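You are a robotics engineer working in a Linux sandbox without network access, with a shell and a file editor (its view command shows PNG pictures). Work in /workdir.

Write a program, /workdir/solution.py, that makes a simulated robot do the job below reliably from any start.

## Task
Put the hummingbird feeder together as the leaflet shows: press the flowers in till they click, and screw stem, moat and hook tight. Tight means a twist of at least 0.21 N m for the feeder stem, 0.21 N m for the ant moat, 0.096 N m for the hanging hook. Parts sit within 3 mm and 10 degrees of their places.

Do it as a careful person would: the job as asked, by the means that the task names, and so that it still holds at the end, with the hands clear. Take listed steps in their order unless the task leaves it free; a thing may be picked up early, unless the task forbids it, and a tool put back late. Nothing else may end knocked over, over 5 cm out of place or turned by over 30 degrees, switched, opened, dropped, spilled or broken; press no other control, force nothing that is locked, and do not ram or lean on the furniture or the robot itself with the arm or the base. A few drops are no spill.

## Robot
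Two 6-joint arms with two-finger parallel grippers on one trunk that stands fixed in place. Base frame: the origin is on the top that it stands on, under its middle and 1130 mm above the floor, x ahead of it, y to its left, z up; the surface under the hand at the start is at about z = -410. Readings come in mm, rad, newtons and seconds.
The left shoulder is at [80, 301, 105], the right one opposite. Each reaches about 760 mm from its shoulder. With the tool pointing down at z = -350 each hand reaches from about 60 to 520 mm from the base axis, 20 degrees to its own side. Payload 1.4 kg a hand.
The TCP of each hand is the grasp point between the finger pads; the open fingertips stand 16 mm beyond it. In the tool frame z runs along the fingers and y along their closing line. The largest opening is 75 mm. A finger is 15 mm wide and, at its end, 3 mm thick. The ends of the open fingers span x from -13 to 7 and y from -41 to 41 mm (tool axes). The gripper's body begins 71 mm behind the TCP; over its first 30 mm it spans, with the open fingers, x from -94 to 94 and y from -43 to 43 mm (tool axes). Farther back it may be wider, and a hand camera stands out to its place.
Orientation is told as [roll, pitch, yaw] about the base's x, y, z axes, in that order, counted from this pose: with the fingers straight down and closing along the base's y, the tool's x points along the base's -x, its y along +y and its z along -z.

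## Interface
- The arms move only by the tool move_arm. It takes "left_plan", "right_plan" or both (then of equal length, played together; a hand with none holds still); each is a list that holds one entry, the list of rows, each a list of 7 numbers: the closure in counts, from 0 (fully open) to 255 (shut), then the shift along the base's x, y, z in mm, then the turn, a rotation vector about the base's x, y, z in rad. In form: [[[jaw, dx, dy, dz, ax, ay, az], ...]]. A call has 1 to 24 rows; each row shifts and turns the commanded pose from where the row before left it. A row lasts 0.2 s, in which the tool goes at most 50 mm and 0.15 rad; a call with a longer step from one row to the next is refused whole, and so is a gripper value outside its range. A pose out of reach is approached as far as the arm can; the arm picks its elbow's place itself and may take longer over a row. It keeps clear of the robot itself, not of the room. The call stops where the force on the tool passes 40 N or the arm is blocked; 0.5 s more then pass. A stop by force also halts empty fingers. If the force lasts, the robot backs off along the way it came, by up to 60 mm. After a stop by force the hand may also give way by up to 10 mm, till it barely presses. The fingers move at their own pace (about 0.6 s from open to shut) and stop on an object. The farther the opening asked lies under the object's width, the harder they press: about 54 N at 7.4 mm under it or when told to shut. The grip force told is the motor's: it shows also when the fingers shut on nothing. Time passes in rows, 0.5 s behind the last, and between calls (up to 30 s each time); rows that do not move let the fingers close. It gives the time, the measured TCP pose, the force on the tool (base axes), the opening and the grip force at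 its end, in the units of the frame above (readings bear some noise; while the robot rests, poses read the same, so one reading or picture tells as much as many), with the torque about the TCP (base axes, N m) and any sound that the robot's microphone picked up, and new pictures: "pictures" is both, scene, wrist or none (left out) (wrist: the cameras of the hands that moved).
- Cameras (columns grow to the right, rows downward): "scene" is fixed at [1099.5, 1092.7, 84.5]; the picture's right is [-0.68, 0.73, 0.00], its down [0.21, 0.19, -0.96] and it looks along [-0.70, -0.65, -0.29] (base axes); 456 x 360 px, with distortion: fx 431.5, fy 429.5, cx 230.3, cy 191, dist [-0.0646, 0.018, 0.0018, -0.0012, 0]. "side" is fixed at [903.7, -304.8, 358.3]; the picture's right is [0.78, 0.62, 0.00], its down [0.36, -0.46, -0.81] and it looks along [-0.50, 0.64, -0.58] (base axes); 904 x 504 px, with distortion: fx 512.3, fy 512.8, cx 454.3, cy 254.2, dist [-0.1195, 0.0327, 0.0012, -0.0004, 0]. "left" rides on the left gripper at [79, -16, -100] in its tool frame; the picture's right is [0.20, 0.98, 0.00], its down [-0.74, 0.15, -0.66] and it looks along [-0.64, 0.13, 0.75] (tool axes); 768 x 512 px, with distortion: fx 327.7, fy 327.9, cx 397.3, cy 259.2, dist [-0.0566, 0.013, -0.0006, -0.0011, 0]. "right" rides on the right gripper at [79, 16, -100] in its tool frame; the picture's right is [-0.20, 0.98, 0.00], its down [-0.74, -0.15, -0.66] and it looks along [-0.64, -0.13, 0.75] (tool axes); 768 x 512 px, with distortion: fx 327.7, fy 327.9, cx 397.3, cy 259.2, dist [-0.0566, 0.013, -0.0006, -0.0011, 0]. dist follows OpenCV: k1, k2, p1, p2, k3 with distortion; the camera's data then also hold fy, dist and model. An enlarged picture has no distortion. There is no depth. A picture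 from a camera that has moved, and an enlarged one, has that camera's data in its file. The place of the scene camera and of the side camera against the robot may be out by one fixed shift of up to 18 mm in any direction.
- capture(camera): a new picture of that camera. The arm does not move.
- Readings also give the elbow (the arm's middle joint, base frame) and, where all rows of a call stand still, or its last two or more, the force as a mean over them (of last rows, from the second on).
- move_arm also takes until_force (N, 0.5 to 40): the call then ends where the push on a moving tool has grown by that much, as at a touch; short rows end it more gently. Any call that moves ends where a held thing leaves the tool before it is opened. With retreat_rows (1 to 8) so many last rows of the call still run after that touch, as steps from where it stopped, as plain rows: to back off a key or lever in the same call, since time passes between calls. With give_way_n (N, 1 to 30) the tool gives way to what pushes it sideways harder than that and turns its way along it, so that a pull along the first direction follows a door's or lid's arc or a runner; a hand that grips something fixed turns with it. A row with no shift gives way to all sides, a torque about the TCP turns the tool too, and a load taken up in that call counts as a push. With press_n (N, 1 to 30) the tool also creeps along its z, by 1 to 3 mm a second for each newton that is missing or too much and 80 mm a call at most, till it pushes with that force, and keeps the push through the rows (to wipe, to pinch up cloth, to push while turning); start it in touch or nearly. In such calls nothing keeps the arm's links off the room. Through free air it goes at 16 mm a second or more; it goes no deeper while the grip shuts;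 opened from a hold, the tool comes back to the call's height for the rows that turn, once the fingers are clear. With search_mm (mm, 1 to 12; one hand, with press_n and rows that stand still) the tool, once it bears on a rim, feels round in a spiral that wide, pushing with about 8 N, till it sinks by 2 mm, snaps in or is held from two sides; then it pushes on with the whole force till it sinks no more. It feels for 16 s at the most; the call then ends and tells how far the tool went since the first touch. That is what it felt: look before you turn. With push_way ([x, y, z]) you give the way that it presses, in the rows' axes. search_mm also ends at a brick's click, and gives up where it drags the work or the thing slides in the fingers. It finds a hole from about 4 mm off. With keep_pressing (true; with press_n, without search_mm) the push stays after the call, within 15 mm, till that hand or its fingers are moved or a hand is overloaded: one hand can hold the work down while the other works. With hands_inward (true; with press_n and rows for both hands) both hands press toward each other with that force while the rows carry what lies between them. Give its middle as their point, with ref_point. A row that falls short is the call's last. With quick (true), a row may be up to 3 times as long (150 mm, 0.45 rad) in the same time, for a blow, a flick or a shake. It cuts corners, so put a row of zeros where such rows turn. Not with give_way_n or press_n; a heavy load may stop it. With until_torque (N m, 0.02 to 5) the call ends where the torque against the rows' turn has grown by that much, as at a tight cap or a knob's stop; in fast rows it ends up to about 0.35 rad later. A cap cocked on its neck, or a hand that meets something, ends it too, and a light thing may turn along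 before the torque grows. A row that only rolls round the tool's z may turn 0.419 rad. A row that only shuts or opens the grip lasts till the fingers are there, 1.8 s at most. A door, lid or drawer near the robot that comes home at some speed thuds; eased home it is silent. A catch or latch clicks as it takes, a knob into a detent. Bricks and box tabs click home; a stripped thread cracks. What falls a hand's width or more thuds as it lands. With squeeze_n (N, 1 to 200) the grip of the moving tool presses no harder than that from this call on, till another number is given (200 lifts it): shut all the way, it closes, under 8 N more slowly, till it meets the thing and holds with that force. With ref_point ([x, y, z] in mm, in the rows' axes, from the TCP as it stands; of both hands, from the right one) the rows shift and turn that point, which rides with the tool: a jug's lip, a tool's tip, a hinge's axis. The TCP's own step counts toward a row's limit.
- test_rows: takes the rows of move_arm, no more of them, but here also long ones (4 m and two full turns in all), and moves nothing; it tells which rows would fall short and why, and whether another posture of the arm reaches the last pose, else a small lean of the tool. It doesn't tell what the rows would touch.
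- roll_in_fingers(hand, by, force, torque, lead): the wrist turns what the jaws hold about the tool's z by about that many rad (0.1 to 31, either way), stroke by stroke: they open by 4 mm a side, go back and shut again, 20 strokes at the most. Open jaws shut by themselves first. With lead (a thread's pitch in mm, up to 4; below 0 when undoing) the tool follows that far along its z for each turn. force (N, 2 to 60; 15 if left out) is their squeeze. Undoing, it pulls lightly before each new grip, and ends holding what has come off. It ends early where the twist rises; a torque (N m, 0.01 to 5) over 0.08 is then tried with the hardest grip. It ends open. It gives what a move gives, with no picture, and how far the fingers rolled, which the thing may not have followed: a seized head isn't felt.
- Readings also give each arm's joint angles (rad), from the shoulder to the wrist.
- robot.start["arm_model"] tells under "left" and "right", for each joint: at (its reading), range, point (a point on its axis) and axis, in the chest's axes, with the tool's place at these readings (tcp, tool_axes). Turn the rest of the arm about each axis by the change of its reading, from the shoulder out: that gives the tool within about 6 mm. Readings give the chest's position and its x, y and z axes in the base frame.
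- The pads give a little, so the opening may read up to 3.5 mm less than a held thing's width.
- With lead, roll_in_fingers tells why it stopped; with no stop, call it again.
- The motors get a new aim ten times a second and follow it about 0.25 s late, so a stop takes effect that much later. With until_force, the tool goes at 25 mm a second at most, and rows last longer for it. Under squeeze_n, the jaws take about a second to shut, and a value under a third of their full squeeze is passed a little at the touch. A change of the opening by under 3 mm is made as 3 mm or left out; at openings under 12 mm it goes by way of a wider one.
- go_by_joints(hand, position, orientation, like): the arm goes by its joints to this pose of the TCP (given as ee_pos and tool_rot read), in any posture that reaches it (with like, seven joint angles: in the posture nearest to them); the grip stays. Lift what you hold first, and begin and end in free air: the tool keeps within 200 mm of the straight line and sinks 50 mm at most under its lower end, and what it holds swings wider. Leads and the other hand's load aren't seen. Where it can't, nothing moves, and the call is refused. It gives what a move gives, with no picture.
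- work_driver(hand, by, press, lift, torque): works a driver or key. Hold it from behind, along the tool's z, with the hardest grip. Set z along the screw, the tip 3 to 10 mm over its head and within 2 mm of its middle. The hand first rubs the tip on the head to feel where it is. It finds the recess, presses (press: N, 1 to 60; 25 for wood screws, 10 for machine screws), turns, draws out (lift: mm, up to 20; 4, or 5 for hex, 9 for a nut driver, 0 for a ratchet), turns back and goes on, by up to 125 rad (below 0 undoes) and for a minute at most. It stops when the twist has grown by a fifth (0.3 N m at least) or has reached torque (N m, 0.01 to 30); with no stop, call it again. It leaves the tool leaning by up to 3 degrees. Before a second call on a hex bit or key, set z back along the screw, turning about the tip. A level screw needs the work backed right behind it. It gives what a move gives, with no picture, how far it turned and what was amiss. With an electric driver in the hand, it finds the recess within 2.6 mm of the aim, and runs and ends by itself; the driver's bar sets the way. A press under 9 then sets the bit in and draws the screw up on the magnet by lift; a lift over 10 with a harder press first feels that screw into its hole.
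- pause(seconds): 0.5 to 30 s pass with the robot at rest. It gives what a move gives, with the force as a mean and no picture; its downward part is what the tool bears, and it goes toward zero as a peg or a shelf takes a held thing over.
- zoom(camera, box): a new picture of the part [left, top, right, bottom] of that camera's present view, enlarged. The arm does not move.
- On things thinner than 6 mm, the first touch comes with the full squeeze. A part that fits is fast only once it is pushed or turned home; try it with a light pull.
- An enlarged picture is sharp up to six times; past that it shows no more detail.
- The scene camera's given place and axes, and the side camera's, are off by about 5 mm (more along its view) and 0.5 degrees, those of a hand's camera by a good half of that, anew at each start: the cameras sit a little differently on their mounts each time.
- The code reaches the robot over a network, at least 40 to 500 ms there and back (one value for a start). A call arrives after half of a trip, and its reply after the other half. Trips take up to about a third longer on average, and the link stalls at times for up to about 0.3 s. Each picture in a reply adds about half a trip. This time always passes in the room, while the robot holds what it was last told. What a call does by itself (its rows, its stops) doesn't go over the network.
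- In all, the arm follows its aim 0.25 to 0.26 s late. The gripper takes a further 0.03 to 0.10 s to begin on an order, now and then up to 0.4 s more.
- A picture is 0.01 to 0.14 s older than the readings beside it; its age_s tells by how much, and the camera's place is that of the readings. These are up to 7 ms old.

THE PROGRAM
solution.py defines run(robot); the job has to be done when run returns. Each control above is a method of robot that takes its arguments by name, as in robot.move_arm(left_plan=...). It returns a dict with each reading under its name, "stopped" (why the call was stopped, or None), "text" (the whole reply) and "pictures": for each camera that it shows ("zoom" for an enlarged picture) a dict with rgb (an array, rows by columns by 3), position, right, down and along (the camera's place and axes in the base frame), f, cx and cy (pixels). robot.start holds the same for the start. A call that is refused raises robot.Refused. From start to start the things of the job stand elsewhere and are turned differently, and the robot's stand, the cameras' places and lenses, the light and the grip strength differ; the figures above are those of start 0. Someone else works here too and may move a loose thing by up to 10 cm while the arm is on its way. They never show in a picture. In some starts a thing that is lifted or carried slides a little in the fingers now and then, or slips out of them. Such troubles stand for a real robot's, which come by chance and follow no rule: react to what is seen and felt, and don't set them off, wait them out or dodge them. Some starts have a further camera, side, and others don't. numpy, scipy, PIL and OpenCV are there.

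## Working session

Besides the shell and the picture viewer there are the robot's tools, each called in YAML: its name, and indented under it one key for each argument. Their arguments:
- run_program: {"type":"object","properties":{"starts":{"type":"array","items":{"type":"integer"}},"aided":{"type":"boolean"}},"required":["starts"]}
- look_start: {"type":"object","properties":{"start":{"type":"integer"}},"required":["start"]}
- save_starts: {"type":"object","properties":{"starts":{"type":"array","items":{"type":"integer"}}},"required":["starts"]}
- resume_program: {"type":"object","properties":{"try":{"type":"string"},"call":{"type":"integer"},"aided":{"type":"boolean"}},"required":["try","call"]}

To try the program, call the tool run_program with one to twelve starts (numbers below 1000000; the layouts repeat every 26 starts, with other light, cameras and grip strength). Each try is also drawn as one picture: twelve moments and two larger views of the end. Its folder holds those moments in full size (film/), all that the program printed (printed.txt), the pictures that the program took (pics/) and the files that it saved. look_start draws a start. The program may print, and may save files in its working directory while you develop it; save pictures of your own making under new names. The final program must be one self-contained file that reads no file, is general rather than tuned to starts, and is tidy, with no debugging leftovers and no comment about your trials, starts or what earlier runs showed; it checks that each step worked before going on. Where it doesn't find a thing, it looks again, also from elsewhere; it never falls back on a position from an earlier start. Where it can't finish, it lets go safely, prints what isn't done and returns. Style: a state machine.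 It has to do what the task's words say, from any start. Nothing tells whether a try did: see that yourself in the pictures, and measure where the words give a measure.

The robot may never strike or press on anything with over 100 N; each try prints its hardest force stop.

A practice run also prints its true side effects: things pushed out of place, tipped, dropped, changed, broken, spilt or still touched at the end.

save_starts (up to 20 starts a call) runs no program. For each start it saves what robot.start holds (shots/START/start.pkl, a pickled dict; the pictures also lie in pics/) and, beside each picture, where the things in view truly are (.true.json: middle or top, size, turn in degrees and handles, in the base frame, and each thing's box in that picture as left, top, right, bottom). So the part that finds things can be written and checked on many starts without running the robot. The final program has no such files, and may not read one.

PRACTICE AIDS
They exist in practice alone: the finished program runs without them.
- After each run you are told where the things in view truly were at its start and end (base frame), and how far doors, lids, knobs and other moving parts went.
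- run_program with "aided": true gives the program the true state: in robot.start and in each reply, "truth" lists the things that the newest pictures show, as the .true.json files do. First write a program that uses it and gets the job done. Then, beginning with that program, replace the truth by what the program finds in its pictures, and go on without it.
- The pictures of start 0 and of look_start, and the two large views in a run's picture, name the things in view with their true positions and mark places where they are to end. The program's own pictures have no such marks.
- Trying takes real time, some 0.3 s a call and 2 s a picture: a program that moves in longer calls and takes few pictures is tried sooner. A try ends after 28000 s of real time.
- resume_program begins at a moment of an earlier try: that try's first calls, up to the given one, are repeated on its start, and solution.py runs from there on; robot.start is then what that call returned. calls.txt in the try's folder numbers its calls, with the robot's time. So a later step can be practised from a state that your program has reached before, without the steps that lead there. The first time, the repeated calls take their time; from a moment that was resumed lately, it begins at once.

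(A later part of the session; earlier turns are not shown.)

```bash
cd /workdir/dev; cat p10_geom.py p20_parts.py p40_arm.py
```

```text
import copy
import functools
import itertools
from collections import namedtuple

import cv2
import numpy as np
from scipy.optimize import least_squares
from scipy.spatial import ConvexHull
from scipy.spatial.transform import Rotation

UP = np.array([0.0, 0.0, 1.0])
DOWNWARD = np.diag([-1.0, 1.0, -1.0])      # tool axes with the fingers straight down
TABLE_Z = -410.0


# ---------------------------------------------------------------- geometry

def unit(v):
    v = np.asarray(v, float)
    return v / np.maximum(np.linalg.norm(v, axis=-1, keepdims=True), 1e-12)


def turn(rotvec):
    return cv2.Rodrigues(np.asarray(rotvec, float))[0]


def rotvec(matrix):
    return Rotation.from_matrix(matrix).as_rotvec()


def turn_onto(a, b):
    """The shortest turn that takes direction a to direction b."""
    axis = np.cross(a, b)
    return turn(unit(axis) * np.arctan2(np.linalg.norm(axis), np.dot(a, b)))


def wrap(angle, period=2 * np.pi):
    return (angle + period / 2) % period - period / 2


def squared_up(columns):
    """The turn nearest to three roughly orthogonal axes."""
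    u, _, v = np.linalg.svd(np.transpose(columns))
    return u @ v


def but(things, *left_out):
    return [thing for thing in things if thing not in left_out]


def circle(radius, z, count):
    angles = np.arange(count) * 2 * np.pi / count
    return np.c_[radius * np.cos(angles), radius * np.sin(angles), np.full(count, z)]


class Pose:
    """A rigid placement: axes R and origin p."""

    def __init__(self, p=(0, 0, 0), R=None):
        self.p = np.array(p, float)
        self.R = np.eye(3) if R is None else np.array(R, float)

    def __matmul__(self, other):
        R = self.R @ other.R
        return Pose(self.p + self.R @ other.p, 1.5 * R - 0.5 * R @ R.T @ R)     # keeps the axes square

    def __call__(self, points):
        return np.asarray(points, float) @ self.R.T + self.p

    @property
    def inverse(self):
        return Pose(-self.R.T @ self.p, self.R.T)

    @property
    def axis(self):
        return self.R[:, 2]

    def shifted(self, shift):
        return Pose(self.p + shift, self.R)

    def turned(self, R, about=None):
        about = self.p if about is None else about
        return Pose(about + R @ (self.p - about), R @ self.R)

    def nudged(self, step):
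        return Pose(self.p + step[:3], turn(step[3:]) @ self.R)

    def step_to(self, other):
        return np.r_[other.p - self.p, rotvec(other.R @ self.R.T)]


# ---------------------------------------------------------------- the parts

# Colours are given relative to the table top's.
COLOURS = {
    "table": (1.0, 1.0, 1.0), "red": (0.9, 0.25, 0.32), "green": (0.3, 0.65, 0.45),
    "yellow": (1.15, 0.97, 0.38), "orange": (1.1, 0.6, 0.25), "brass": (0.75, 0.6, 0.22),
    "white": (1.15, 1.22, 1.38), "clear": (0.95, 1.0, 1.09), "dark": (0.25, 0.22, 0.25),
    "wood": (0.8, 0.65, 0.45),
}
COLOUR_NAMES = list(COLOURS)
PORTS = circle(40, 10, 6)                  # the mouths of the cover's holes


def lathe(colour, *outline, at=(0.0, 0.0)):
    """Segments (x, y, r0, z0, r1, z1, colour) of a surface turned about a vertical axis."""
    return [(*at, *a, *b, COLOUR_NAMES.index(colour)) for a, b in zip(outline, outline[1:])]


def stud(z, length):
    return lathe("brass", (2.9, z), (2.9, z + length - 1), (2, z + length), (0, z + length))


def petals():
    return sum((lathe("yellow", (0, 12.8), (5.3, 12.8), (5.3, 21), (0, 21), at=point[:2])
                for point in circle(7.3, 0, 5)), [])


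# Each shape stands on its own z = 0, sizes in mm.
SHAPES = {name: np.array(segments) for name, segments in {
    "dish": lathe("clear", (56, 0), (60, 3), (60, 13), (66, 15), (66, 17), (60, 17), (60, 34),
                  (58, 34), (58, 3), (0, 3))
    + lathe("red", (11.8, 3), (11.8, 10), (8, 10), (8, 47), (5.5, 50), (0, 50)) + stud(50, 12),
    "ring": lathe("red", (62.2, 0), (64.8, 0), (65.6, 2), (65.6, 10), (65, 11), (61.7, 11),
                  (61.7, 2), (62.2, 0))
    + lathe("red", (86.4, 0), (90.3, 0), (90.3, 4), (89.3, 5), (86, 5), (86.4, 0)),
    "guard": lathe("white", (8.5, 0), (52, 0), (52, 3), (13, 3), (13, 15), (12, 16), (8.5, 16),
                   (8.5, 0)),
    "cover": lathe("red", (8.5, 7), (56, 7), (56, 0), (57.5, 0), (57.5, 6), (64, 6), (64, 9),
                   (63, 10), (14, 10), (14, 23), (13, 24), (8.5, 24), (8.5, 7)),
    "flower": lathe("yellow", (0, 0), (4, 0), (4.5, 1), (4.5, 12.8))
    + lathe("yellow", (5, 21), (0, 21)) + petals()
    + lathe("orange", (4.5, 21.1), (0, 21.1)) + lathe("dark", (1.5, 21.2), (0, 21.2)),
    "stem": lathe("red", (0, 0), (12.5, 0), (13, 15), (5, 23), (5, 67), (11, 73), (11, 75), (4, 75),
                  (4, 85), (0, 85)) + stud(85, 12),
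    "shade": lathe("green", (4.6, 24), (67, 0), (69, 0), (69, 1.5), (40, 16), (13, 25), (13, 34),
                   (4.6, 34), (4.6, 24)),
    "moat": lathe("red", (0, 0), (21, 0), (23.8, 3), (23.8, 25.5), (23.4, 26), (21.5, 26), (21.5, 3),
                  (7, 3), (7, 29), (0, 29)) + stud(29, 10),
    "hook": lathe("brass", (0, 0), (9.7, 0), (10, 12.5), (1.8, 15.5), (1.8, 27), (0, 27)),
    "holder": lathe("wood", (21, 0), (21, 14), (0, 14)),
}.items()}

# What tells how a part is turned: points, the colour they have or lack, and the part's symmetry.
WIRE = np.array([(13.2 * np.cos(a), 0, 44 + 13.2 * np.sin(a)) for a in np.linspace(-1.1, 3.2, 24)])
MARKS = {
    "ring": (np.vstack([circle(r, 4, 6) for r in (72, 76, 80)]), "red", 1, 6),
    "cover": (np.vstack([circle(r, 8, 6) for r in (38.5, 40, 41.5)]), "red", -1, 6),
    "flower": (np.vstack([circle(r, 21, 5) for r in (10.5, 11.5)]), "yellow", 1, 5),
    "hook": (WIRE, "brass", 1, 1),
}


@functools.cache
def surface(kind):
    """Points all over a shape, for telling what the hand would touch."""
    points = [WIRE @ turn(UP * a).T for a in np.arange(8) * np.pi / 4] if kind == "hook" else []
    for x, y, r0, z0, r1, z1, _ in SHAPES[kind]:
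        for r, z in np.linspace((r0, z0), (r1, z1), int(np.hypot(r1 - r0, z1 - z0) / 7) + 2):
            points.append(circle(r, z, int(min(2 * r, 8 + r)) + 1) + [x, y, 0])
    return np.unique(np.vstack(points).round(1), axis=0)


class Part:
    def __init__(self, kind, pose):
        self.kind = kind
        self.pose = pose
        self.shape = SHAPES[kind]
        self.height = self.shape[:, [3, 5]].max()
        self.radius = np.max(self.shape[:, [2, 4]].max(1) + np.hypot(*self.shape[:, :2].T))
        self.size = np.hypot(self.radius, self.height / 2)
        self.ported = False

    def show_ports(self):
        """Adds the holes to the cover's shape, once it is known how the cover is turned."""
        walls = [lathe("red", (4.8, 7), (4.8, 9.4), (5.4, 10), at=point[:2]) for point in PORTS]
        self.shape, self.ported = np.vstack([SHAPES[self.kind], *walls]), True

    @property
    def middle(self):
        return self.pose([0, 0, self.height / 2])

    def cast(self, eye, rays):
        """How far each ray from eye runs till it meets the part, and the colour there."""
        x, y, r0, z0, r1, z1, colour = self.shape.T
        o = self.pose.inverse(eye)
        d = rays @ self.pose.R
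        dx, dy, dz = d[:, :1], d[:, 1:2], d[:, 2:]
        ox, oy = o[0] - x, o[1] - y
        flat = z0 == z1
        slope = (r1 - r0) / np.where(flat, 1, z1 - z0)
        radius = r0 + slope * (o[2] - z0)
        a = dx ** 2 + dy ** 2 - (slope * dz) ** 2
        b = ox * dx + oy * dy - radius * slope * dz
        c = ox ** 2 + oy ** 2 - radius ** 2
        with np.errstate(divide="ignore", invalid="ignore"):
            t = (z0 - o[2]) / dz
            where = ox + t * dx + 1j * (oy + t * dy)
            hit = flat & (t > 0) & ((np.abs(where) - r0) * (np.abs(where) - r1) <= 0)
            if self.ported:
                folded = np.abs(where) * np.exp(1j * wrap(np.angle(where), np.pi / 3))
                hit &= np.abs(folded - PORTS[0, 0]) > np.where(z0 < 10, 4.8, 5.4)
            reach = np.where(hit, t, np.inf)
            root = np.sqrt(b * b - a * c)
            for t in ((-b - root) / a, (-b + root) / a):
                z = o[2] + t * dz
                hit = ~flat & (t > 0) & ((z - z0) * (z - z1) <= 0)
                reach = np.minimum(reach, np.where(hit, t, np.inf))
        return reach.min(1), colour[reach.argmin(1)].astype(int)

    def contours(self, eye, spacing):
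        """Points and tangents on the creases and on the outlines as seen from eye."""
        o = self.pose.inverse(eye)
        points, tangents = [], []
        rims = np.unique(np.r_[self.shape[:, :4], self.shape[:, [0, 1, 4, 5]]], axis=0)
        for x, y, r, z in rims[rims[:, 2] > 0]:
            a = np.linspace(0, 2 * np.pi, max(16, int(2 * np.pi * r / spacing)), endpoint=False)
            points.append(np.c_[x + r * np.cos(a), y + r * np.sin(a), 0 * a + z])
            tangents.append(np.c_[-np.sin(a), np.cos(a), 0 * a])
        for x, y, r0, z0, r1, z1, _ in self.shape:
            if z0 == z1:
                continue
            cosine = (r0 + (r1 - r0) / (z1 - z0) * (o[2] - z0)) / np.hypot(o[0] - x, o[1] - y)
            count = int(np.hypot(r1 - r0, z1 - z0) / spacing + 0.5)
            if abs(cosine) >= 1 or not count:
                continue
            share = (np.arange(count)[:, None] + 0.5) / count
            for side in (-1, 1):
                a = np.arctan2(o[1] - y, o[0] - x) + side * np.arccos(cosine)
                ends = np.array([[x + r * np.cos(a), y + r * np.sin(a), z]
                                 for r, z in ((r0, z0), (r1, z1))])
                points.append(ends[0] + share * (ends[1] - ends[0]))
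                tangents.append(np.tile(unit(ends[1] - ends[0]), (count, 1)))
        return self.pose(np.vstack(points)), np.vstack(tangents) @ self.pose.R.T


def extent(parts):
    """The middle and the radius of a ball round some parts."""
    largest = max(parts, key=lambda part: part.size)
    return largest.middle, max(np.hypot(np.linalg.norm(part.middle - largest.middle), part.size)
                               for part in parts)


def first_hit(parts, eye, rays):
    """Distance, colour and part index of what each ray meets first (the table if nothing)."""
    reach = np.full(len(rays), np.inf)
    colour = np.zeros(len(rays), int)
    which = np.full(len(rays), -1)
    for index, part in enumerate(parts):
        miss = np.linalg.norm(np.cross(rays, part.middle - eye), axis=1)
        near = np.flatnonzero(miss < part.size + 1)
        if len(near):
            t, c = part.cast(eye, rays[near])
            nearer = t < reach[near]
            hit = near[nearer]
            reach[hit], colour[hit], which[hit] = t[nearer], c[nearer], index
    return reach, colour, which


# ---------------------------------------------------------------- the arm's build

REAL_JOINTS = [0, 1, 3, 4, 5, 6]
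FINGERTIP = np.array([6.0, 1.6, 15.3])     # its corner on the camera's side, from the pad's middle

# Convex pieces of one finger (y counts from its pad) and of the gripper's body, in tool axes.
KNEE = [(6, 0, -13), (6, 7, -13), (-30, 0, -13), (-30, 7, -13)]
FINGER = [np.array([(6, 0, 15.5), (6, 3.3, 15.5), (-4, 0, 15.5), (-4, 3.3, 15.5), *KNEE]),
          np.array([(5, 0, -71), (5, 25, -71), (5, 25, -52), (-70, 0, -45), (-70, 20, -62), *KNEE])]
HOUSING = np.array([(x, y, z) for x in (-94, 7) for y in (-43, 43) for z in (-66, -100)])


def hand_pieces(opening):
    return [HOUSING] + [(piece + [0, opening / 2, 0]) * [1, side, 1]
                        for piece in FINGER for side in (-1, 1)]


def heading_of(tool):
    """The direction on the table at right angles to the closing line, away from the camera."""
    return np.arctan2(-tool.R[0, 1], tool.R[1, 1])


def tool_reading(reply, hand="left"):
    R = Rotation.from_euler("xyz", reply[hand + "_tool_rot"]).as_matrix()
    return Pose(reply[hand + "_ee_pos"], R @ DOWNWARD)


def camera_reading(picture):
    return Pose(picture["position"], squared_up([picture[k] for k in ("right", "down", "along")]))


class Chain:
    """The joints of the left arm as its own model tells them."""

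    def __init__(self, start):
        model = start["arm_model"]["left"]
        chest = np.array(start["chest position"])
        self.zero, self.limits, points, axes = (
            np.array(model[key])[REAL_JOINTS] for key in ("at", "range", "point", "axis"))
        self.points, self.axes = points + chest, unit(axes)
        self.tool = Pose(model["tcp"] + chest, squared_up(model["tool_axes"]))

    def frames(self, joints):
        """The tool's pose, and a point and the axis of each joint."""
        R, p = np.eye(3), np.zeros(3)
        points, axes = np.empty((2, 6, 3))
        for i, angle in enumerate(joints - self.zero):
            points[i], axes[i] = R @ self.points[i] + p, R @ self.axes[i]
            R = R @ turn(self.axes[i] * angle)
            p = points[i] - R @ self.points[i]
        return Pose(p, R) @ self.tool, points, axes

    def pose(self, joints):
        return self.frames(joints)[0]

    def torques(self, joints, point, force):
        """The torque (N m) that a force at a point puts on each joint."""
        _, points, axes = self.frames(joints)
        return np.cross(axes, point - points) @ force / 1000

    def weight(self, joints):
        """Roughly the torque that the arm's own weight puts on each joint."""
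        tool, points, axes = self.frames(joints)
        middles = np.vstack([(points[1:4] + points[2:5]) / 2, points[5], points[5] + 40 * tool.axis])
        masses = np.array([1.5, 1.0, 0.45, 0.4, 0.6]) * (np.arange(1, 6) >= np.arange(6)[:, None])
        levers = np.cross(axes[:, None], middles - points[:, None])[..., 2]
        return -0.00981 * np.sum(masses * levers, 1)

    def solve(self, pose, joints):
        """Joint angles for a tool pose, sought from the given ones; None if there are none."""
        for _ in range(25):
            tool, points, axes = self.frames(joints)
            error = tool.step_to(pose) * [1, 1, 1, 200, 200, 200]
            if np.abs(error).max() < 0.01:
                return joints
            slopes = np.vstack([np.cross(axes, tool.p - points).T, 200 * axes.T])
            step = slopes.T @ np.linalg.solve(slopes @ slopes.T + 9 * np.eye(6), error)
            joints = joints + step * min(1, 0.5 / np.abs(step).max())
            joints[2] = max(joints[2], 0.05)
        return None


class Build:
    """Where the tool and its camera truly are for given joint readings.

    The errors are: height and tilt of the stand, an offset for each joint, the sag of three joints
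    per N m, the play of the first joint, and the camera's place on its mount.
    """

    EXPECTED = np.r_[np.zeros(9), 0, 0.0008, 0.012, 0.0023, np.zeros(6)]
    SPREAD = np.r_[10, 0.02, 0.02, 1e-4, [0.03] * 4, 0.1, 0.0005, 0.0005, 0.005, 0.001,
                   [3] * 3, [0.006] * 3]

    def __init__(self, chain, read_mount, errors=EXPECTED):
        self.chain, self.read_mount, self.errors = chain, read_mount, errors
        self.stand = Pose((0, 0, errors[0])).turned(turn([*errors[1:3], 0]), chain.points[0])
        self.mount = read_mount.nudged(errors[13:])

    def bend(self, weight, lean):
        """What the joints stand beyond their readings."""
        errors = self.errors
        return errors[3:9] + np.r_[-errors[12] * lean, errors[9:12] * weight[1:4], 0, 0]

    def tool(self, joints, lean=0.0):
        return self.stand @ self.chain.pose(joints + self.bend(self.chain.weight(joints), lean))

    def solve(self, pose, near, lean=0.0, margin=0.02):
        """The joint readings that put the tool at a true pose; None if it is out of reach."""
        joints = self.chain.solve(self.stand.inverse @ pose, near)
        if joints is None:
            return None
        joints = joints - self.bend(self.chain.weight(joints), lean)
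        low, high = self.chain.limits.T
        return joints if np.all((joints > low + margin) & (joints < high - margin)) else None


def calibrate(build, surveys, tips, places):
    """Fits the arm's errors and the parts' places to what the camera saw.

    surveys holds (joints, lean, camera pose assumed, {kind: Fit}), tips holds (view, point in the
    tool, pixel), places the rough position of each kind.
    """
    kinds = list(places)
    count = len(Build.EXPECTED)
    jitter = np.r_[[0.4] * 3, [0.002] * 3]
    weights, whiteners = [], []
    for joints, _, camera, fits in surveys:
        weights.append(build.chain.weight(joints))
        slopes = np.vstack([fit.slopes_about(camera.p) for fit in fits.values()]) * jitter
        whiteners.append(np.linalg.inv(np.linalg.cholesky(np.eye(len(slopes)) + slopes @ slopes.T)))

    def unpack(values):
        spots = {kind: np.r_[xy, TABLE_Z] for kind, xy in zip(kinds, values[count:].reshape(-1, 2))}
        return Build(build.chain, build.read_mount, values[:count]), spots

    def misfit(values):
        trial, spots = unpack(values)
        rows = [(trial.errors - Build.EXPECTED) / Build.SPREAD]
        for (joints, lean, camera, fits), weight, whitener in zip(surveys, weights, whiteners):
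            true = trial.stand @ build.chain.pose(joints + trial.bend(weight, lean)) @ trial.mount
            back = camera @ true.inverse
            rows.append(whitener @ np.concatenate([
                fit.misfit(back @ Pose(spots[kind], fit.pose.R)) for kind, fit in fits.items()]))
        for view, point, pixel in tips:
            view.pose = trial.mount
            rows.append((view.project(point) - pixel) / (0.12 * view.scale(point)))
        return np.concatenate(rows)

    start = np.r_[build.errors, np.ravel([places[kind][:2] for kind in kinds])]
    scale = np.r_[Build.SPREAD, np.full(2 * len(kinds), 5.0)]
    result = least_squares(misfit, start, x_scale=scale, loss="soft_l1", f_scale=1.5, max_nfev=25)
    return *unpack(result.x), np.sqrt(np.mean(result.fun ** 2))
```

```bash
cd /workdir/dev; cat p50_hand.py p60_survey.py d00_dev.py ex9.py
```

```text
# ---------------------------------------------------------------- moving the hand

class Hand:
    """The left arm, steered in true poses, with its gripper and camera."""

    LEAD = np.array([0, 12, -5, -7, 0, 0]) / 1000      # how far the joints trail on the way down
    SWAY = np.array([16, 0, 0, 0, 16, 0]) / 1000       # frees the joints that stand idle then
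    STIFFNESS = np.array([80, 80, 80, 10, 10, 10])     # N m per rad

    def __init__(self, robot):
        self.robot = robot
        start = robot.start
        self.chain = Chain(start)
        self.build = Build(self.chain,
                           tool_reading(start).inverse @ camera_reading(start["pictures"]["left"]))
        self.joints = np.array(start["left_joint angles"])[REAL_JOINTS]
        self.aim = self.joints
        self.lead = self.LEAD
        self.lean = 0.0
        self.closure = 0.0
        self.table_colour = np.ones(3)
        self.read(start)

    def read(self, reply):
        joints = np.array(reply["left_joint angles"])[REAL_JOINTS]
        tool, points, axes = self.chain.frames(joints)
        slopes = np.vstack([np.cross(axes, tool.p - points).T / 0.15, axes.T / 0.001])
        error = tool.step_to(tool_reading(reply)) / np.repeat([0.15, 0.001], 3)
        joints += np.linalg.solve(slopes.T @ slopes + np.eye(6) / 0.0007 ** 2, slopes.T @ error)
        self.joints, self.reply = joints, reply
        self.opening = reply["left_grip_width"]
        self.force = np.array(reply["left_ft_force"])

    @property
    def pose(self):
        return self.build.tool(self.joints, self.lean)

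    def command(self, aims, pictures="none", **options):
        """Commands the joints through the aims; tells whether the arm was left to do so."""
        last, rows, swivel = self.chain.pose(self.aim), [], self.joints[0]
        for aim in aims:
            if abs(aim[0] - swivel) > 0.008:
                self.lean, swivel = np.sign(aim[0] - swivel), aim[0]
            goal = self.chain.pose(aim)
            length = np.linalg.norm(last.step_to(goal).reshape(2, 3), axis=1)
            for left in range(int(np.max(length / [48, 0.145])) + 1, 0, -1):
                step = last.step_to(goal) / left
                step = np.r_[step[:3].round(1), step[3:].round(3)]
                last = last.nudged(step)
                rows.append([self.closure, *step.tolist()])
        while rows:
            plan, rows = rows[:24], rows[24:]
            self.read(self.robot.move_arm(left_plan=[plan], pictures="none" if rows else pictures,
                                          **options))
            if self.reply["stopped"] or "out of reach" in self.reply["text"]:
                self.aim = self.joints
                return False
        reached = self.chain.solve(last, aim)
        self.aim = aim if reached is None else reached
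        return True

    def follow(self, path, **options):
        return self.command([joints + self.lead for joints in path], **options)

    def sweep(self, first, last):
        """The postures on the way from one to another by the joints."""
        poses = [self.chain.pose(joints) for joints in np.linspace(first, last, 9)]
        longest = np.max([np.linalg.norm(a.step_to(b).reshape(2, 3), axis=1)
                          for a, b in zip(poses, poses[1:])], 0)
        return list(np.linspace(first, last, int(8 * np.max(longest / [32, 0.11])) + 2)[1:])

    def line(self, joints, pose, stride):
        """The postures, stride mm apart, on a straight line to a pose; None if out of reach."""
        start = self.build.tool(joints, self.lean)
        step = start.step_to(pose)
        count = int(max(np.linalg.norm(step[:3]) / stride, np.linalg.norm(step[3:]) / 0.1)) + 1
        path = [joints]
        for share in np.arange(1, count + 1) / count:
            path.append(self.build.solve(start.nudged(share * step), path[-1], self.lean, 0.0))
            if path[-1] is None:
                return None
        return path[1:]

    def move(self, pose, stride=12.0, **options):
        """Goes straight to a pose."""
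        path = self.line(self.aim - self.lead, pose, stride)
        return path is not None and self.follow(path + path[-1:], **options)

    def off(self, pose):
        """How far the tool is from a pose, in mm; height and turn count less."""
        return np.linalg.norm(self.pose.step_to(pose) * [1, 1, 0.4, 30, 30, 15])

    def come_down(self, pose, rise=9.0, **options):
        """Comes down onto a pose in free air, always alike, and learns how the joints trail."""
        top = self.line(self.aim - self.lead, pose.shifted(UP * rise), 10)
        down = top and self.line(top[-1], pose, 3)
        if down and self.follow(top + [top[-1] + self.SWAY, top[-1]] + down + down[-1:], **options):
            lag = self.aim - self.joints
            note("  down", self.pose.step_to(pose)[:3], lag * 1000)
            if np.abs(lag - self.LEAD).max() < 0.025:
                self.lead = self.lead + 0.6 * (lag - self.lead)

    def settle(self, pose, tolerance=0.5, tries=4, **options):
        for _ in range(tries):
            if self.off(pose) > tolerance:
                self.come_down(pose, **options)

    def bearing_down(self, joints, point, force):
        """The command that keeps the joints where they are while a point of the tool presses."""
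        return joints + self.chain.torques(joints, self.chain.pose(joints)(point), -force * UP
                                           ) / self.STIFFNESS

    def relax(self):
        self.command([self.joints] * 2)

    def set_opening(self, opening, **options):
        self.closure = float(np.clip(round(255 * (1 - opening / 75)), 0, 255))
        self.command([self.aim], **options)

    def look(self):
        """What the hand's camera sees now, with the hand itself masked."""
        pictures = self.reply.get("pictures") or self.robot.capture(camera="left")["pictures"]
        return self.view(pictures["left"], self.pose, self.opening)

    def view(self, picture, tool, opening):
        view = View(picture, tool @ self.build.mount, self.table_colour)
        for piece in hand_pieces(opening):
            view.hide(tool(piece))
        return view

    def guess(self, pose):
        """A posture from which to seek the joints for a pose."""
        outward = self.bearing(pose.p)
        return np.array([-outward, 1.2, 1.3, 0.5, 1.57, wrap(heading_of(pose) - outward)])

    def posture(self, pose):
        return self.build.solve(pose, self.guess(pose))

    def bearing(self, point):
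        x, y, _ = point - self.chain.points[0]
        return np.arctan2(y, x)

    def facing(self, point, yaw=0.0, tilt=0.0):
        return turn(UP * (self.bearing(point) + yaw)) @ turn([0, -tilt, 0]) @ DOWNWARD

# ---------------------------------------------------------------- getting one's bearings

# Outlooks: bearing (deg) and distance from the arm's base, height, yaw and tilt (deg) of the tool.
CLOSE_UPS = [(48, 440, -240, 0, 10), (42, 400, -240, 80, 0), (20, 370, -230, -75, 0),
             (5, 280, -260, 0, 20), (0, 400, -240, 60, -15), (-15, 400, -230, 100, 0),
             (-40, 400, -250, 0, 0), (-35, 300, -240, -50, 15), (-25, 290, -250, 20, 25),
             (-5, 330, -270, 0, -5)]
OVERVIEW = [(-38, 300, -90, 0, -20), (-30, 330, -90, 0, -3), (0, 320, -90, 0, -5),
            (35, 350, -90, 0, -18), (42, 380, -90, 0, 0)]
LANDMARKS = ["dish", "ring", "guard", "cover", "shade", "moat", "stem"]


class Trouble(Exception):
    """Something that the program cannot set right."""


def park_right_arm(robot):
    shift = np.array([300, -250, 112]) - robot.start["right_ee_pos"]
    count = int(np.linalg.norm(shift) / 35) + 1
    robot.move_arm(right_plan=[[[0, *(shift / count).tolist(), 0, 0, 0]] * count])


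def outlook_pose(hand, outlook):
    bearing, distance, z, yaw, tilt = outlook
    point = hand.chain.points[0] * [1, 1, 0] + turn(UP * np.radians(bearing)) @ [distance, 0, z]
    return Pose(point, hand.facing(point, np.radians(yaw), np.radians(tilt)))


def visit(hand, outlook):
    """Takes a picture from an outlook; returns it with the joint readings."""
    joints = hand.posture(outlook_pose(hand, outlook))
    if joints is not None:
        hand.follow(hand.sweep(hand.joints, joints))
    hand.command([hand.aim], pictures="wrist")
    return hand.reply["pictures"]["left"], hand.joints, hand.lean, hand.opening


def shot_view(hand, shot):
    picture, joints, lean, opening = shot
    return hand.view(picture, hand.build.tool(joints, lean), opening)


def table_colour(view):
    """The commonest colour on the part of the table before the arm."""
    points = np.stack(np.mgrid[260:500:6, 100:550:6, TABLE_Z:TABLE_Z + 1], -1).reshape(1, -1, 3)
    pixels = view.project(points)
    return np.median(view.sample(pixels)[view.shows(pixels)], 0)


def see_fingertips(hand):
    """Pixels of both fingertips at several openings, which tie the camera to the fingers."""
    tips = []
    for opening in (20, 48, 75):
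        hand.set_opening(opening)
        picture = hand.robot.zoom(camera="left", box=[250, 120, 550, 320])["pictures"]["zoom"]
        view = View(picture, hand.build.mount, hand.table_colour)
        for side in (-1, 1):
            point = (FINGERTIP + [0, hand.opening / 2, 0]) * [1, side, 1]
            pixel = find_fingertip(view, point)
            if pixel is not None:
                tips.append((view, point, pixel))
    return tips


def survey(hand):
    """Looks over the table and learns the arm's errors; returns the views, the newest first."""
    hand.table_colour = table_colour(shot_view(hand, visit(hand, OVERVIEW[2])))
    tips = see_fingertips(hand)
    shots = [visit(hand, outlook) for outlook in CLOSE_UPS]
    tips += see_fingertips(hand)
    shots += [visit(hand, outlook) for outlook in OVERVIEW]
    if len(tips) < 4:
        raise Trouble("the fingertips cannot be made out")
    views = [shot_view(hand, shot) for shot in shots[len(CLOSE_UPS):]]
    parts = [Part(kind, Pose([0, 0, TABLE_Z])) for kind in LANDMARKS]
    places = {part.kind: part.pose.p for part in parts if search(views, part, [], sink=8, tilt=0.03)}
    for radius, sink, tilt in ((40, 8, 0.03), (8, 2, 0.01)):
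        surveys = []
        for shot in shots:
            view = shot_view(hand, shot)
            parts = [Part(kind, Pose(place)) for kind, place in places.items()]
            fits = {part.kind: measure(view, [part], but(parts, part), radius, sink, tilt)
                    for part in parts}
            fits = {kind: result for kind, result in fits.items() if result.share > 0.65}
            if fits:
                surveys.append((shot[1], shot[2], view.pose, fits))
        if len(surveys) < 6:
            raise Trouble("too few of the parts are in sight")
        hand.build, places, scatter = calibrate(hand.build, surveys, tips, places)
        note("survey", [len(s[3]) for s in surveys], len(tips), round(scatter, 2))
    return ([shot_view(hand, shot) for shot in shots[::-1]],
            [Part(kind, Pose(place)) for kind, place in places.items()])

import pickle,traceback,time,sys,base64,zlib
np.set_printoptions(precision=2,suppress=True,linewidth=200)
NOTES=[];CALLS=[]
def note(*a):
    t=f"[{len(CALLS)}] "+" ".join(f"{x:.2f}" if isinstance(x,float) else str(x) for x in a);NOTES.append(t)
    if ECHO: print(t)
ECHO=False
def slim(r):
    r=dict(r)
    if r.get('pictures'):
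        r['pictures']={k:dict(v,rgb=cv2.imencode('.png',np.ascontiguousarray(v['rgb'][:,:,::-1]),[cv2.IMWRITE_PNG_COMPRESSION,1])[1].tobytes()) for k,v in r['pictures'].items()}
    return r
class Spy:
    def __init__(s,robot): s.robot=robot;s.start=robot.start;s.Refused=robot.Refused;s.truth=robot.start.get('truth')
    def __getattr__(s,name):
        def call(**k):
            r=getattr(s.robot,name)(**k);CALLS.append((name,k,slim(r)))
            if r.get('truth'): s.truth=r['truth']
            return r
        return call
def spied(fn):
    def run(robot):
        spy=Spy(robot)
        try: fn(spy)
        except Exception: note(traceback.format_exc());print(NOTES[-1][-1200:])
        if not getattr(type(robot),'replay',0):
            pickle.dump((slim(robot.start),CALLS),open('calls.pkl','wb'));open('notes.txt','w').write("\n".join(NOTES)+"\n")
    return run
@spied
def run(robot):
    park_right_arm(robot);H=Hand(robot);rng=np.random.default_rng(0)
    pt=np.array([330,200,-290.]);q=H.posture(Pose(pt,H.facing(pt,0,0.25)));H.command(H.sweep(H.aim,q));P=Pose(pt,H.facing(pt,0,0.25))
    at=lambda d,z:H.build.solve(P.shifted(d+UP*z),q)
    S=np.array([16,0,0,0,16,0])/1000;Z=np.array([1,1.6,-1.2,1.5,1,1])/1000
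    prof={'s3':lambda d:[at(d,z) for z in (9,6,3,0)],'s12':lambda d:[at(d,0)],'s6':lambda d:[at(d,6),at(d,0)],'s1':lambda d:[at(d,z) for z in range(11,-1,-1)],
      'rest':lambda d:[at(d,z) for z in (9,6,3,0,0,0,0)],'dither':lambda d:[at(d,0)+a*Z for a in (16,-14,12,-10,8,-6,4,-2,0)],
      'dither2':lambda d:[at(d,0)+a*Z for a in (12,-12,10,-10,9,-9,8,-8,7,-7,6,-6,5,-5,4,-4,2,-2,0)],
      'hum':lambda d:[at(d,z)+(-1)**i*4*Z for i,z in enumerate(np.arange(11,-0.1,-1))]+[at(d,0)]}
    for name,f in prof.items():
        for rnd in (0,1):
            E=[];L=[]
            for rep in range(8):
                d=rng.uniform(-3,3,3)*rnd
                H.command([at(d,6),at(d,12)+S,at(d,12)]);H.command(f(d));E.append(P.shifted(d).step_to(H.pose)[:3]);L.append((H.aim-H.joints)*1000)
            note(name,rnd,'err',np.mean(E,0),np.std(E,0),'lag',np.mean(L,0).round(1),np.std(L,0).round(1))
```

```bash
cd /workdir/dev; cat p30_vision.py p70_plan.py
```

```text
# ---------------------------------------------------------------- pictures

def tone(colour):
    """Hue shares and a lightly weighted brightness, so that shadows change it little."""
    total = colour.sum(-1, keepdims=True) + 0.06
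    return np.concatenate([(colour + 0.02) / total, 0.08 * np.log(total)], -1)


TONES = tone(np.array(list(COLOURS.values())))
ALIKE = {"yellow": ["brass"], "brass": ["yellow"], "white": ["clear"], "clear": ["white"]}


class View:
    """One picture with its camera; colours are relative to the table top's."""

    def __init__(self, picture, pose, table_colour):
        self.pose = pose
        self.focal = np.array([picture["f"], picture.get("fy", picture["f"])])
        self.centre = np.array([picture["cx"], picture["cy"]])
        self.dist = np.array(picture.get("dist", np.zeros(5)), float)
        self.colour = cv2.GaussianBlur(picture["rgb"].astype(np.float32), (0, 0), 0.8)
        self.colour /= np.float32(table_colour)
        self.size = np.array(self.colour.shape[1::-1])
        self.hidden = np.zeros(self.colour.shape[:2], np.uint8)
        scores = tone(self.colour) @ np.float32(TONES.T) - np.float32((TONES ** 2).sum(1) / 2)
        self.nearest = scores.argmax(-1).astype(np.uint8)

    def project(self, points):
        q = self.pose.inverse(points)
        depth = np.maximum(q[..., 2], 1.0)
        x, y = np.clip(q[..., 0] / depth, -3, 3), np.clip(q[..., 1] / depth, -3, 3)
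        k1, k2, p1, p2, k3 = self.dist
        r2 = x * x + y * y
        gain = 1 + r2 * (k1 + r2 * (k2 + r2 * k3))
        return self.centre + self.focal * np.stack(
            [x * gain + 2 * p1 * x * y + p2 * (r2 + 2 * x * x),
             y * gain + 2 * p2 * x * y + p1 * (r2 + 2 * y * y)], -1)

    def rays(self, pixels):
        matrix = np.diag([*self.focal, 1.0])
        matrix[:2, 2] = self.centre
        flat = cv2.undistortPoints(np.reshape(pixels, (-1, 1, 2)).astype(float), matrix, self.dist)
        return unit(np.c_[flat[:, 0], np.ones(len(flat))] @ self.pose.R.T)

    def scale(self, point):
        """Pixels to the millimetre at a point."""
        return self.focal[0] / max(self.pose.inverse(point)[2], 20.0)

    def frames(self, point, margin):
        """Whether a point lies in the picture, or less than margin (mm) outside it."""
        beyond = np.abs(self.project(point) - self.size / 2) - self.size / 2
        return self.pose.inverse(point)[2] > 40 and beyond.max() < margin * self.scale(point)

    def shows(self, pixels):
        inside = np.all((pixels >= 2) & (pixels < self.size - 3), axis=-1)
        u, v = np.moveaxis(np.clip(pixels, 0, self.size - 1).astype(int), -1, 0)
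        return inside & (self.hidden[v, u] == 0)

    def sample(self, pixels):
        """Colours at a two-dimensional array of pixels."""
        return cv2.remap(self.colour, pixels.astype(np.float32), None, cv2.INTER_LINEAR,
                         borderMode=cv2.BORDER_REPLICATE)

    def hide(self, points):
        """Leaves out of account what lies behind the hull of these points."""
        if np.all(self.pose.inverse(points)[:, 2] > 5):
            outline = cv2.convexHull(self.project(points).round().astype(np.int32))
            cv2.fillConvexPoly(self.hidden, outline, 1)
            cv2.polylines(self.hidden, [outline], True, 1, 4)

    def without(self, parts):
        view = copy.copy(self)
        view.hidden = self.hidden.copy()
        for part in parts:
            view.hide(part.contours(self.pose.p, 8.0)[0])
        return view

    def has_colour(self, points, name):
        """For each point: 1 if it is seen in that colour, -1 if in another, 0 if it is not seen."""
        right = np.isin(COLOUR_NAMES, [name, *ALIKE.get(name, [])])
        pixels = self.project(points) + 0.5
        u, v = np.moveaxis(np.clip(pixels, 0, self.size - 1).astype(int), -1, 0)
        return np.where(right[self.nearest[v, u]], 1, -1) * self.shows(pixels)


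def spot(view, parts, radius, step=3.0):
    """Finds the level shift, within radius, for which the colours of some parts agree best.

    Returns that shift and the agreement, which is 1 at best.
    """
    eye, (middle, size) = view.pose.p, extent(parts)
    across = turn_onto(UP, unit(middle - eye))[:, :2]
    grid = np.mgrid[-1:1:48j, -1:1:48j].reshape(2, -1).T
    rays = unit(middle + 1.1 * (size + 6) * grid @ across.T - eye)
    reach, colour, _ = first_hit(parts, eye, rays)
    hit = np.isfinite(reach)
    border = cv2.dilate(np.uint8(hit.reshape(48, 48)), np.ones((7, 7), np.uint8)).ravel() > hit
    points = eye + rays * np.where(hit, reach, np.linalg.norm(middle - eye))[:, None]
    colours, counts = np.unique(colour[hit], return_counts=True)
    groups = [(hit & (colour == c), c, np.sqrt(n)) for c, n in zip(colours, counts) if n > 8]
    total = sum(weight for *_, weight in groups)
    groups.append((border, colours[counts.argmax()], -total))
    offsets = np.arange(-(radius // step), radius // step + 1) * step
    shifts = np.stack(np.meshgrid(offsets, offsets, 0), -1).reshape(-1, 3)
    score = np.zeros(len(shifts))
    for chosen, c, weight in groups:
        probes = points[chosen]
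        if len(probes):
            probes = probes[np.linspace(0, len(probes) - 1, min(len(probes), 50)).astype(int)]
            score += weight * view.has_colour(shifts[:, None] + probes, COLOUR_NAMES[c]).mean(1)
    score /= 2 * total
    best = np.argmax(score - 0.03 * np.linalg.norm(shifts, axis=1) / radius)
    return shifts[best], score[best]


def find_spin(view, part):
    """Turns the part about its axis till its marks agree with the view; tells how well they do."""
    points, colour, sign, symmetry = MARKS[part.kind]
    angles = np.arange(60) * 2 * np.pi / 60 / symmetry
    turned = np.array([points @ turn(UP * angle).T for angle in angles])
    score = sign * view.has_colour(part.pose(turned), colour).mean(1)
    peak = np.maximum(0, score - (score.max() + np.median(score)) / 2)
    peak *= np.abs(wrap(symmetry * (angles - angles[score.argmax()]))) < 1.3
    angle = np.angle(np.sum(peak * np.exp(1j * symmetry * angles))) / symmetry
    part.pose = part.pose @ Pose(R=turn(UP * angle))
    return (score.max() - score.min()) / 2


class Edges:
    """The changes of colour that some parts should cause in a view, and where they do."""

    def __init__(self, view, parts, others, spacing):
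        eye = view.pose.p
        found = [part.contours(eye, spacing) for part in parts]
        points, tangents = (np.vstack(column) for column in zip(*found))
        seen = view.shows(view.project(points))
        points, tangents = points[seen], tangents[seen]
        across = unit(np.cross(points - eye, tangents))
        scene = [*parts, *others]
        t0, c0, _ = first_hit(scene, eye, unit(points - 0.08 * across - eye))
        t1, c1, _ = first_hit(scene, eye, unit(points + 0.08 * across - eye))
        keep = (c0 != c1) & (np.minimum(t0, t1) > np.linalg.norm(points - eye, axis=1) - 2)
        self.view = view
        self.points = points[keep]
        self.change = TONES[c1[keep]] - TONES[c0[keep]]
        along = unit(view.project(self.points + 0.1 * tangents[keep]) - view.project(self.points))
        normal = along[:, ::-1] * [1, -1]
        aside = view.project(self.points + 0.1 * across[keep]) - view.project(self.points)
        self.normal = normal * np.sign(np.sum(normal * aside, 1))[:, None]

    def search(self, reach):
        """Looks for each edge up to reach pixels to either side of where it should be."""
        view = self.view
        offsets = np.arange(-int(reach) - 5, int(reach) + 6)
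        start = view.project(self.points)
        line = start[:, None] + offsets[:, None] * self.normal[:, None]
        aside = 1.5 * (self.normal[:, ::-1] * [1, -1])[:, None]
        colour = sum(view.sample(line + k * aside) for k in (-1, 0, 1)) / 3
        strength = np.sum(self.change ** 2, 1)
        level = np.einsum("nsk,nk->ns", tone(colour), self.change / strength[:, None])
        rise = (level[:, 4:] - level[:, :-4])[:, 3:-3] * view.shows(line[:, 5:-5])
        best = np.argmax(np.minimum(rise, 0.7 + 0.1 * rise)
                         * np.exp(-0.5 * (offsets[5:-5] / (1.2 * reach)) ** 2), 1)
        rows = np.arange(len(best))[:, None]
        self.found = rise[rows[:, 0], best] > 0.22
        window = colour[rows, best[:, None] + np.arange(1, 10)] ** 2
        span = window[:, -1] - window[:, 0]
        share = np.einsum("nsk,nk->ns", window - window[:, :1], span)
        share = np.clip(share / (np.sum(span ** 2, 1)[:, None] + 1e-9), 0, 1)
        offset = offsets[5 + best] + 4.5 - share.sum(1)
        self.pixels = start + offset[:, None] * self.normal
        self.weight = self.found * np.minimum(1, strength / 0.12 ** 2)
        self.plainness = np.minimum(1, strength / 0.04 ** 2) ** 2

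    def misfit(self, points):
        return np.sum((self.view.project(points) - self.pixels) * self.normal, 1)


class Fit:
    """What a view tells of a pose: the share of edges that agree, and linear equations."""

    def __init__(self, pose, share, equations):
        self.pose, self.share, self.good = pose, share, share > 0.55
        self.equations = np.linalg.qr(equations, mode="r")[:6]

    def misfit(self, pose):
        return self.equations @ np.r_[self.pose.step_to(pose), 1]

    def slopes_about(self, point):
        """How the misfit grows with a shift, and with a turn about a point."""
        shift, twist = self.equations[:, :3], self.equations[:, 3:6]
        return np.c_[shift, twist + np.cross(self.pose.p - point, shift)]


def fit(view, parts, others=(), slack=6.0, shift=10.0, tilt=0.05, spin=0.01):
    """Moves the parts as one body onto their edges in the view.

    slack is how far (mm) they may be off in the picture; shift (mm), tilt and spin (rad) tell how
    well their pose is known. The first part's pose stands for the whole.
    """
    first = parts[0].pose
    seats = [first.inverse @ part.pose for part in parts]
    scale = view.scale(first.p)
    prior = np.diag(np.r_[np.ones(3) / np.square(shift), np.ones(3) / tilt ** 2])
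    prior[3:, 3:] += np.outer(first.axis, first.axis) * (1 / spin ** 2 - 1 / tilt ** 2)
    width = max(part.shape[:, 2].max() for part in parts)
    reach = max(slack * scale, 4)
    for _ in range(int(np.ceil(np.log(reach / 4) / np.log(1.7))) + 2):
        edges = Edges(view, parts, others, np.clip(width / 16, 0.8, 3.0))
        if len(edges.points) < 12:
            return Fit(first, 0.0, np.zeros((7, 7)))
        edges.search(reach)
        pose = parts[0].pose
        local = pose.inverse(edges.points)
        for cutoff in np.geomspace(1.5 * reach, max(reach / 2.5, 2.5), 4):
            error = edges.misfit(pose(local))
            slopes = np.stack([edges.misfit(pose.nudged(step)(local)) - error
                               for step in 1e-4 * np.eye(6)], 1) / 1e-4
            weight = edges.weight * np.maximum(0, 1 - (error / cutoff) ** 2) ** 2
            weight = weight / (0.5 * cutoff) ** 2 * min(1, 60 / (weight.sum() + 1e-9))
            information = slopes.T @ (weight[:, None] * slopes) + prior
            pull = slopes.T @ (weight * error) + prior @ first.step_to(pose)
            pose = pose.nudged(-np.linalg.solve(information, pull))
        for part, seat in zip(parts, seats):
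            part.pose = pose @ seat
        reach = max(reach / 1.7, 4)
    error = edges.misfit(pose(local))
    share = np.average(edges.found & (np.abs(error) < max(1.5, 0.5 * scale)), weights=edges.plainness)
    return Fit(pose, share, np.sqrt(weight)[:, None] * np.c_[slopes, error])


def measure(view, parts, others, radius, sink=1.0, tilt=0.008):
    """Fits parts that stand together within radius of where they are thought to be.

    They are left where they were unless the fit is good.
    """
    before = [part.pose for part in parts]
    middle, size = extent(parts)
    if not view.frames(middle, size / 3):
        return Fit(before[0], 0.0, np.zeros((7, 7)))
    if radius > 4:
        shift = spot(view, parts, radius)[0]
        for part in parts:
            part.pose = part.pose.shifted(shift)
    petalled = parts[0].kind == "flower"
    for slack in (5.0, 1.5):
        if petalled:
            find_spin(view, parts[0])
        result = fit(view, parts, others, slack, np.array([8, 8, sink]), tilt,
                     spin=0.2 if petalled else 0.01)
    if not result.good:
        for part, pose in zip(parts, before):
            part.pose = pose
    return result


def search(views, part, known, others=(), **leeway):
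    """Seeks a part all over the table, apart from the known ones; tells whether it was found."""
    found = []
    for view in views:
        masked = view.without(known)
        for x, y in itertools.product(range(250, 620, 120), range(-100, 870, 120)):
            trial = Part(part.kind, Pose([x, y, part.pose.p[2]], part.pose.R))
            if view.frames(trial.middle, 70):
                shift, score = spot(masked, [trial], 60, 4)
                found.append((score, trial.pose.shifted(shift), view))
    for score, pose, view in sorted(found, key=lambda entry: -entry[0])[:5]:
        trial = Part(part.kind, pose)
        if score > 0.35 and measure(view, [trial], [*known, *others], 0, **leeway).good:
            part.pose = trial.pose
            return True
    return False


def find_fingertip(view, point):
    """The pixel of a dark fingertip near a point; the view is given in tool axes."""
    y, z = np.mgrid[-9:9:0.1, -18:12:0.1]
    plane = point + np.stack([0 * y, y, z], -1)
    colour = view.sample(view.project(plane))
    level = np.minimum(colour.max(-1) + 2 * np.ptp(colour, axis=-1), 1.0)
    dark = level < (np.percentile(level[:, :40], 20) + np.median(level[:, -40:])) / 2
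    _, labels = cv2.connectedComponents(cv2.morphologyEx(np.uint8(dark), cv2.MORPH_OPEN,
                                                         np.ones((7, 7), np.uint8)))
    finger = labels == np.bincount(labels[:, :40].ravel(), dark[:, :40].ravel()).argmax()
    end = z[finger].max()
    cap = finger & (z > end - 0.8)
    if end > 11 or np.ptp(y[cap]) > 4.5:
        return None
    return view.project(point + [0, y[cap].mean(), end + 0.05])

# ---------------------------------------------------------------- planning

# How a part is held: distance of the hold from its axis, height of the fingertips on it, width
# there, opening on the way, and the tilt of the hand that suits it best.
Grip = namedtuple("Grip", "offset z width opening tilt")
GRIPS = {
    "ring": Grip(88.2, 1.0, 4, 16, 0.0), "guard": Grip(0, 5.5, 26, 42, 0.0),
    "cover": Grip(0, 12.5, 28, 44, 0.0), "flower": Grip(0, 13.0, 24, 33, 0.3),
    "stem": Grip(0, 68.0, 22, 40, 0.0), "shade": Grip(0, 26.5, 26, 42, 0.0),
    "moat": Grip(0, 11.0, 48, 64, 0.0), "hook": Grip(0, 3.5, 20, 38, 0.0),
}
PAD_END = np.array([1.0, 0.0, 17.0])       # middle of the fingertips, as they meet things
CAMERA_ARM = np.array(list(itertools.product((-15, 98), (-32, 6), (-128, -88))))
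WRIST = circle(33, 0, 8).repeat(2, 0) + np.tile([(-44, 0, -100), (-44, 0, -170)], (8, 1))


def planes(points):
    return np.unique(ConvexHull(points).equations.round(3), axis=0)


class Room:
    """Tells how far the hand, with what it holds, stays from some parts and from the table."""

    def __init__(self, hand, parts, opening, load=None):
        self.hand = hand
        self.clouds = [(part, part.pose(surface(part.kind))) for part in parts]
        self.pieces = [*hand_pieces(opening), CAMERA_ARM, WRIST]
        if load is not None:
            rim = circle(load.radius, 0, 12) * 1.04
            self.pieces.append(load.pose(np.vstack([rim, rim + UP * load.height])))
        self.planes = [planes(piece) for piece in self.pieces]

    def gaps(self, joints):
        """The gap between each piece of the hand and the parts, in mm; last, that of the wrist."""
        tool = self.hand.build.tool(joints)
        near = [cloud for part, cloud in self.clouds
                if np.linalg.norm(part.middle - tool([0, 0, -60])) < part.size + 210]
        points = np.vstack([*near, [[0, 0, 1e4]]])
        local = tool.inverse(points)
        gaps = [np.max(local @ faces[:, :3].T + faces[:, 3], 1).min() for faces in self.planes]
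        _, centres, axes = self.hand.chain.frames(joints)
        motors = np.array([centres[3], centres[4] + 25 * axes[4], (centres[2] + 2 * centres[3]) / 3])
        return np.r_[gaps, np.linalg.norm(points[:, None] - motors, axis=2).min() - 58]

    def cramp(self, joints):
        """A price for a posture in which the hand works close to things; inf if it would touch."""
        tool = self.hand.build.tool(joints)
        gaps = self.gaps(joints)
        fingers, rest = gaps[1:3].min(), np.delete(gaps, [1, 2]).min()
        corners = tool(np.vstack([HOUSING, CAMERA_ARM]))
        rest = min(rest, corners[:, 2].min() - TABLE_Z)
        if fingers < 1.5 or rest < 5:
            return np.inf
        leaflet = np.min(corners[:, 0] + 0.8 * (corners[:, 2] - TABLE_Z)) - 240
        stretch = max(0, 0.75 - joints[2])
        return 1 / min(fingers, 6) + 4 / min(rest, 30) + max(0, -leaflet) / 15 + 4 * stretch ** 2

    def free(self, path, margin):
        corners = np.vstack(self.pieces)
        return all(self.gaps(joints).min() > margin
                   and self.hand.build.tool(joints)(corners)[:, 2].min() > TABLE_Z + 20 + margin
                   for joints in path)

    def route(self, pose):
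        """Postures that take the hand over whatever is in the way to a pose; None if none do."""
        hand = self.hand
        start, goal = hand.pose, hand.posture(pose)
        if goal is None:
            return None
        for level in np.arange(max(start.p[2], pose.p[2]), 0, 15):
            up = hand.line(hand.joints, start.shifted(UP * (level - start.p[2])), 22)
            down = hand.line(goal, pose.shifted(UP * (level - pose.p[2])), 18)
            if up and down:
                across = hand.sweep(up[-1], down[-1])
                if self.free(across, 14):
                    return up + up[-1:] + across + down[::-1] + [goal]
        return None


def best_posture(hand, room, choices, rises=(0, 25, 70)):
    """Of some (price, tool pose) choices, the cheapest that can be reached from above."""
    best = (np.inf, None)
    for price, pose in sorted(choices, key=lambda choice: choice[0]):
        if price + 0.3 >= best[0]:
            break
        joints, worst = hand.guess(pose), 0.0
        for rise in rises:
            joints = hand.build.solve(pose.shifted(UP * rise), joints, margin=0.12)
            worst = np.inf if joints is None else max(worst, room.cramp(joints))
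            if price + worst >= best[0]:
                break
        else:
            best = (price + worst, pose)
    return best[1]


def grasp_pose(part, heading, tilt, side=1):
    """The tool's pose on a standing part; the jaws close across the heading."""
    grip = GRIPS[part.kind]
    R = turn(UP * heading) @ turn([0, -tilt, 0]) @ DOWNWARD
    point = part.pose([0, 0, grip.z + 3 * abs(np.sin(tilt))]) + side * grip.offset * R[:, 1]
    return Pose(point - R @ PAD_END, R)


def grasp_choices(hand, part):
    """(price, tool pose) for the ways in which a standing part can be taken."""
    spin = np.arctan2(part.pose.R[1, 0], part.pose.R[0, 0])
    headings = {"ring": spin + np.radians(np.arange(0, 360, 60)),
                "flower": spin + np.radians(np.arange(18, 360, 36)),
                "hook": spin + np.radians([-18, 0, 18, 162, 180, 198])}
    outward = hand.bearing(part.pose.p)
    for heading in headings.get(part.kind, outward + np.radians(np.arange(-105, 106, 15))):
        yaw = abs(wrap(heading - outward))
        for tilt in np.radians(np.arange(-15, 46, 5)):
            for side in (1, -1) if part.kind == "ring" else (1,):
                if yaw < 2.0:
                    price = 0.15 * yaw + 1.5 * abs(tilt - GRIPS[part.kind].tilt)
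                    yield price, grasp_pose(part, heading, tilt, side)


def place_choices(hand, seat, place):
    """(price, tool pose) for putting a held part at a place, turned any way about its axis."""
    tool = Pose(place.p, turn_onto(UP, place.axis)) @ seat.inverse
    for yaw in np.radians(np.arange(-105, 106, 15)):
        yield 0.15 * abs(yaw), tool.turned(
            turn(place.axis * (hand.bearing(place.p) + yaw - heading_of(tool))), place.p)
```

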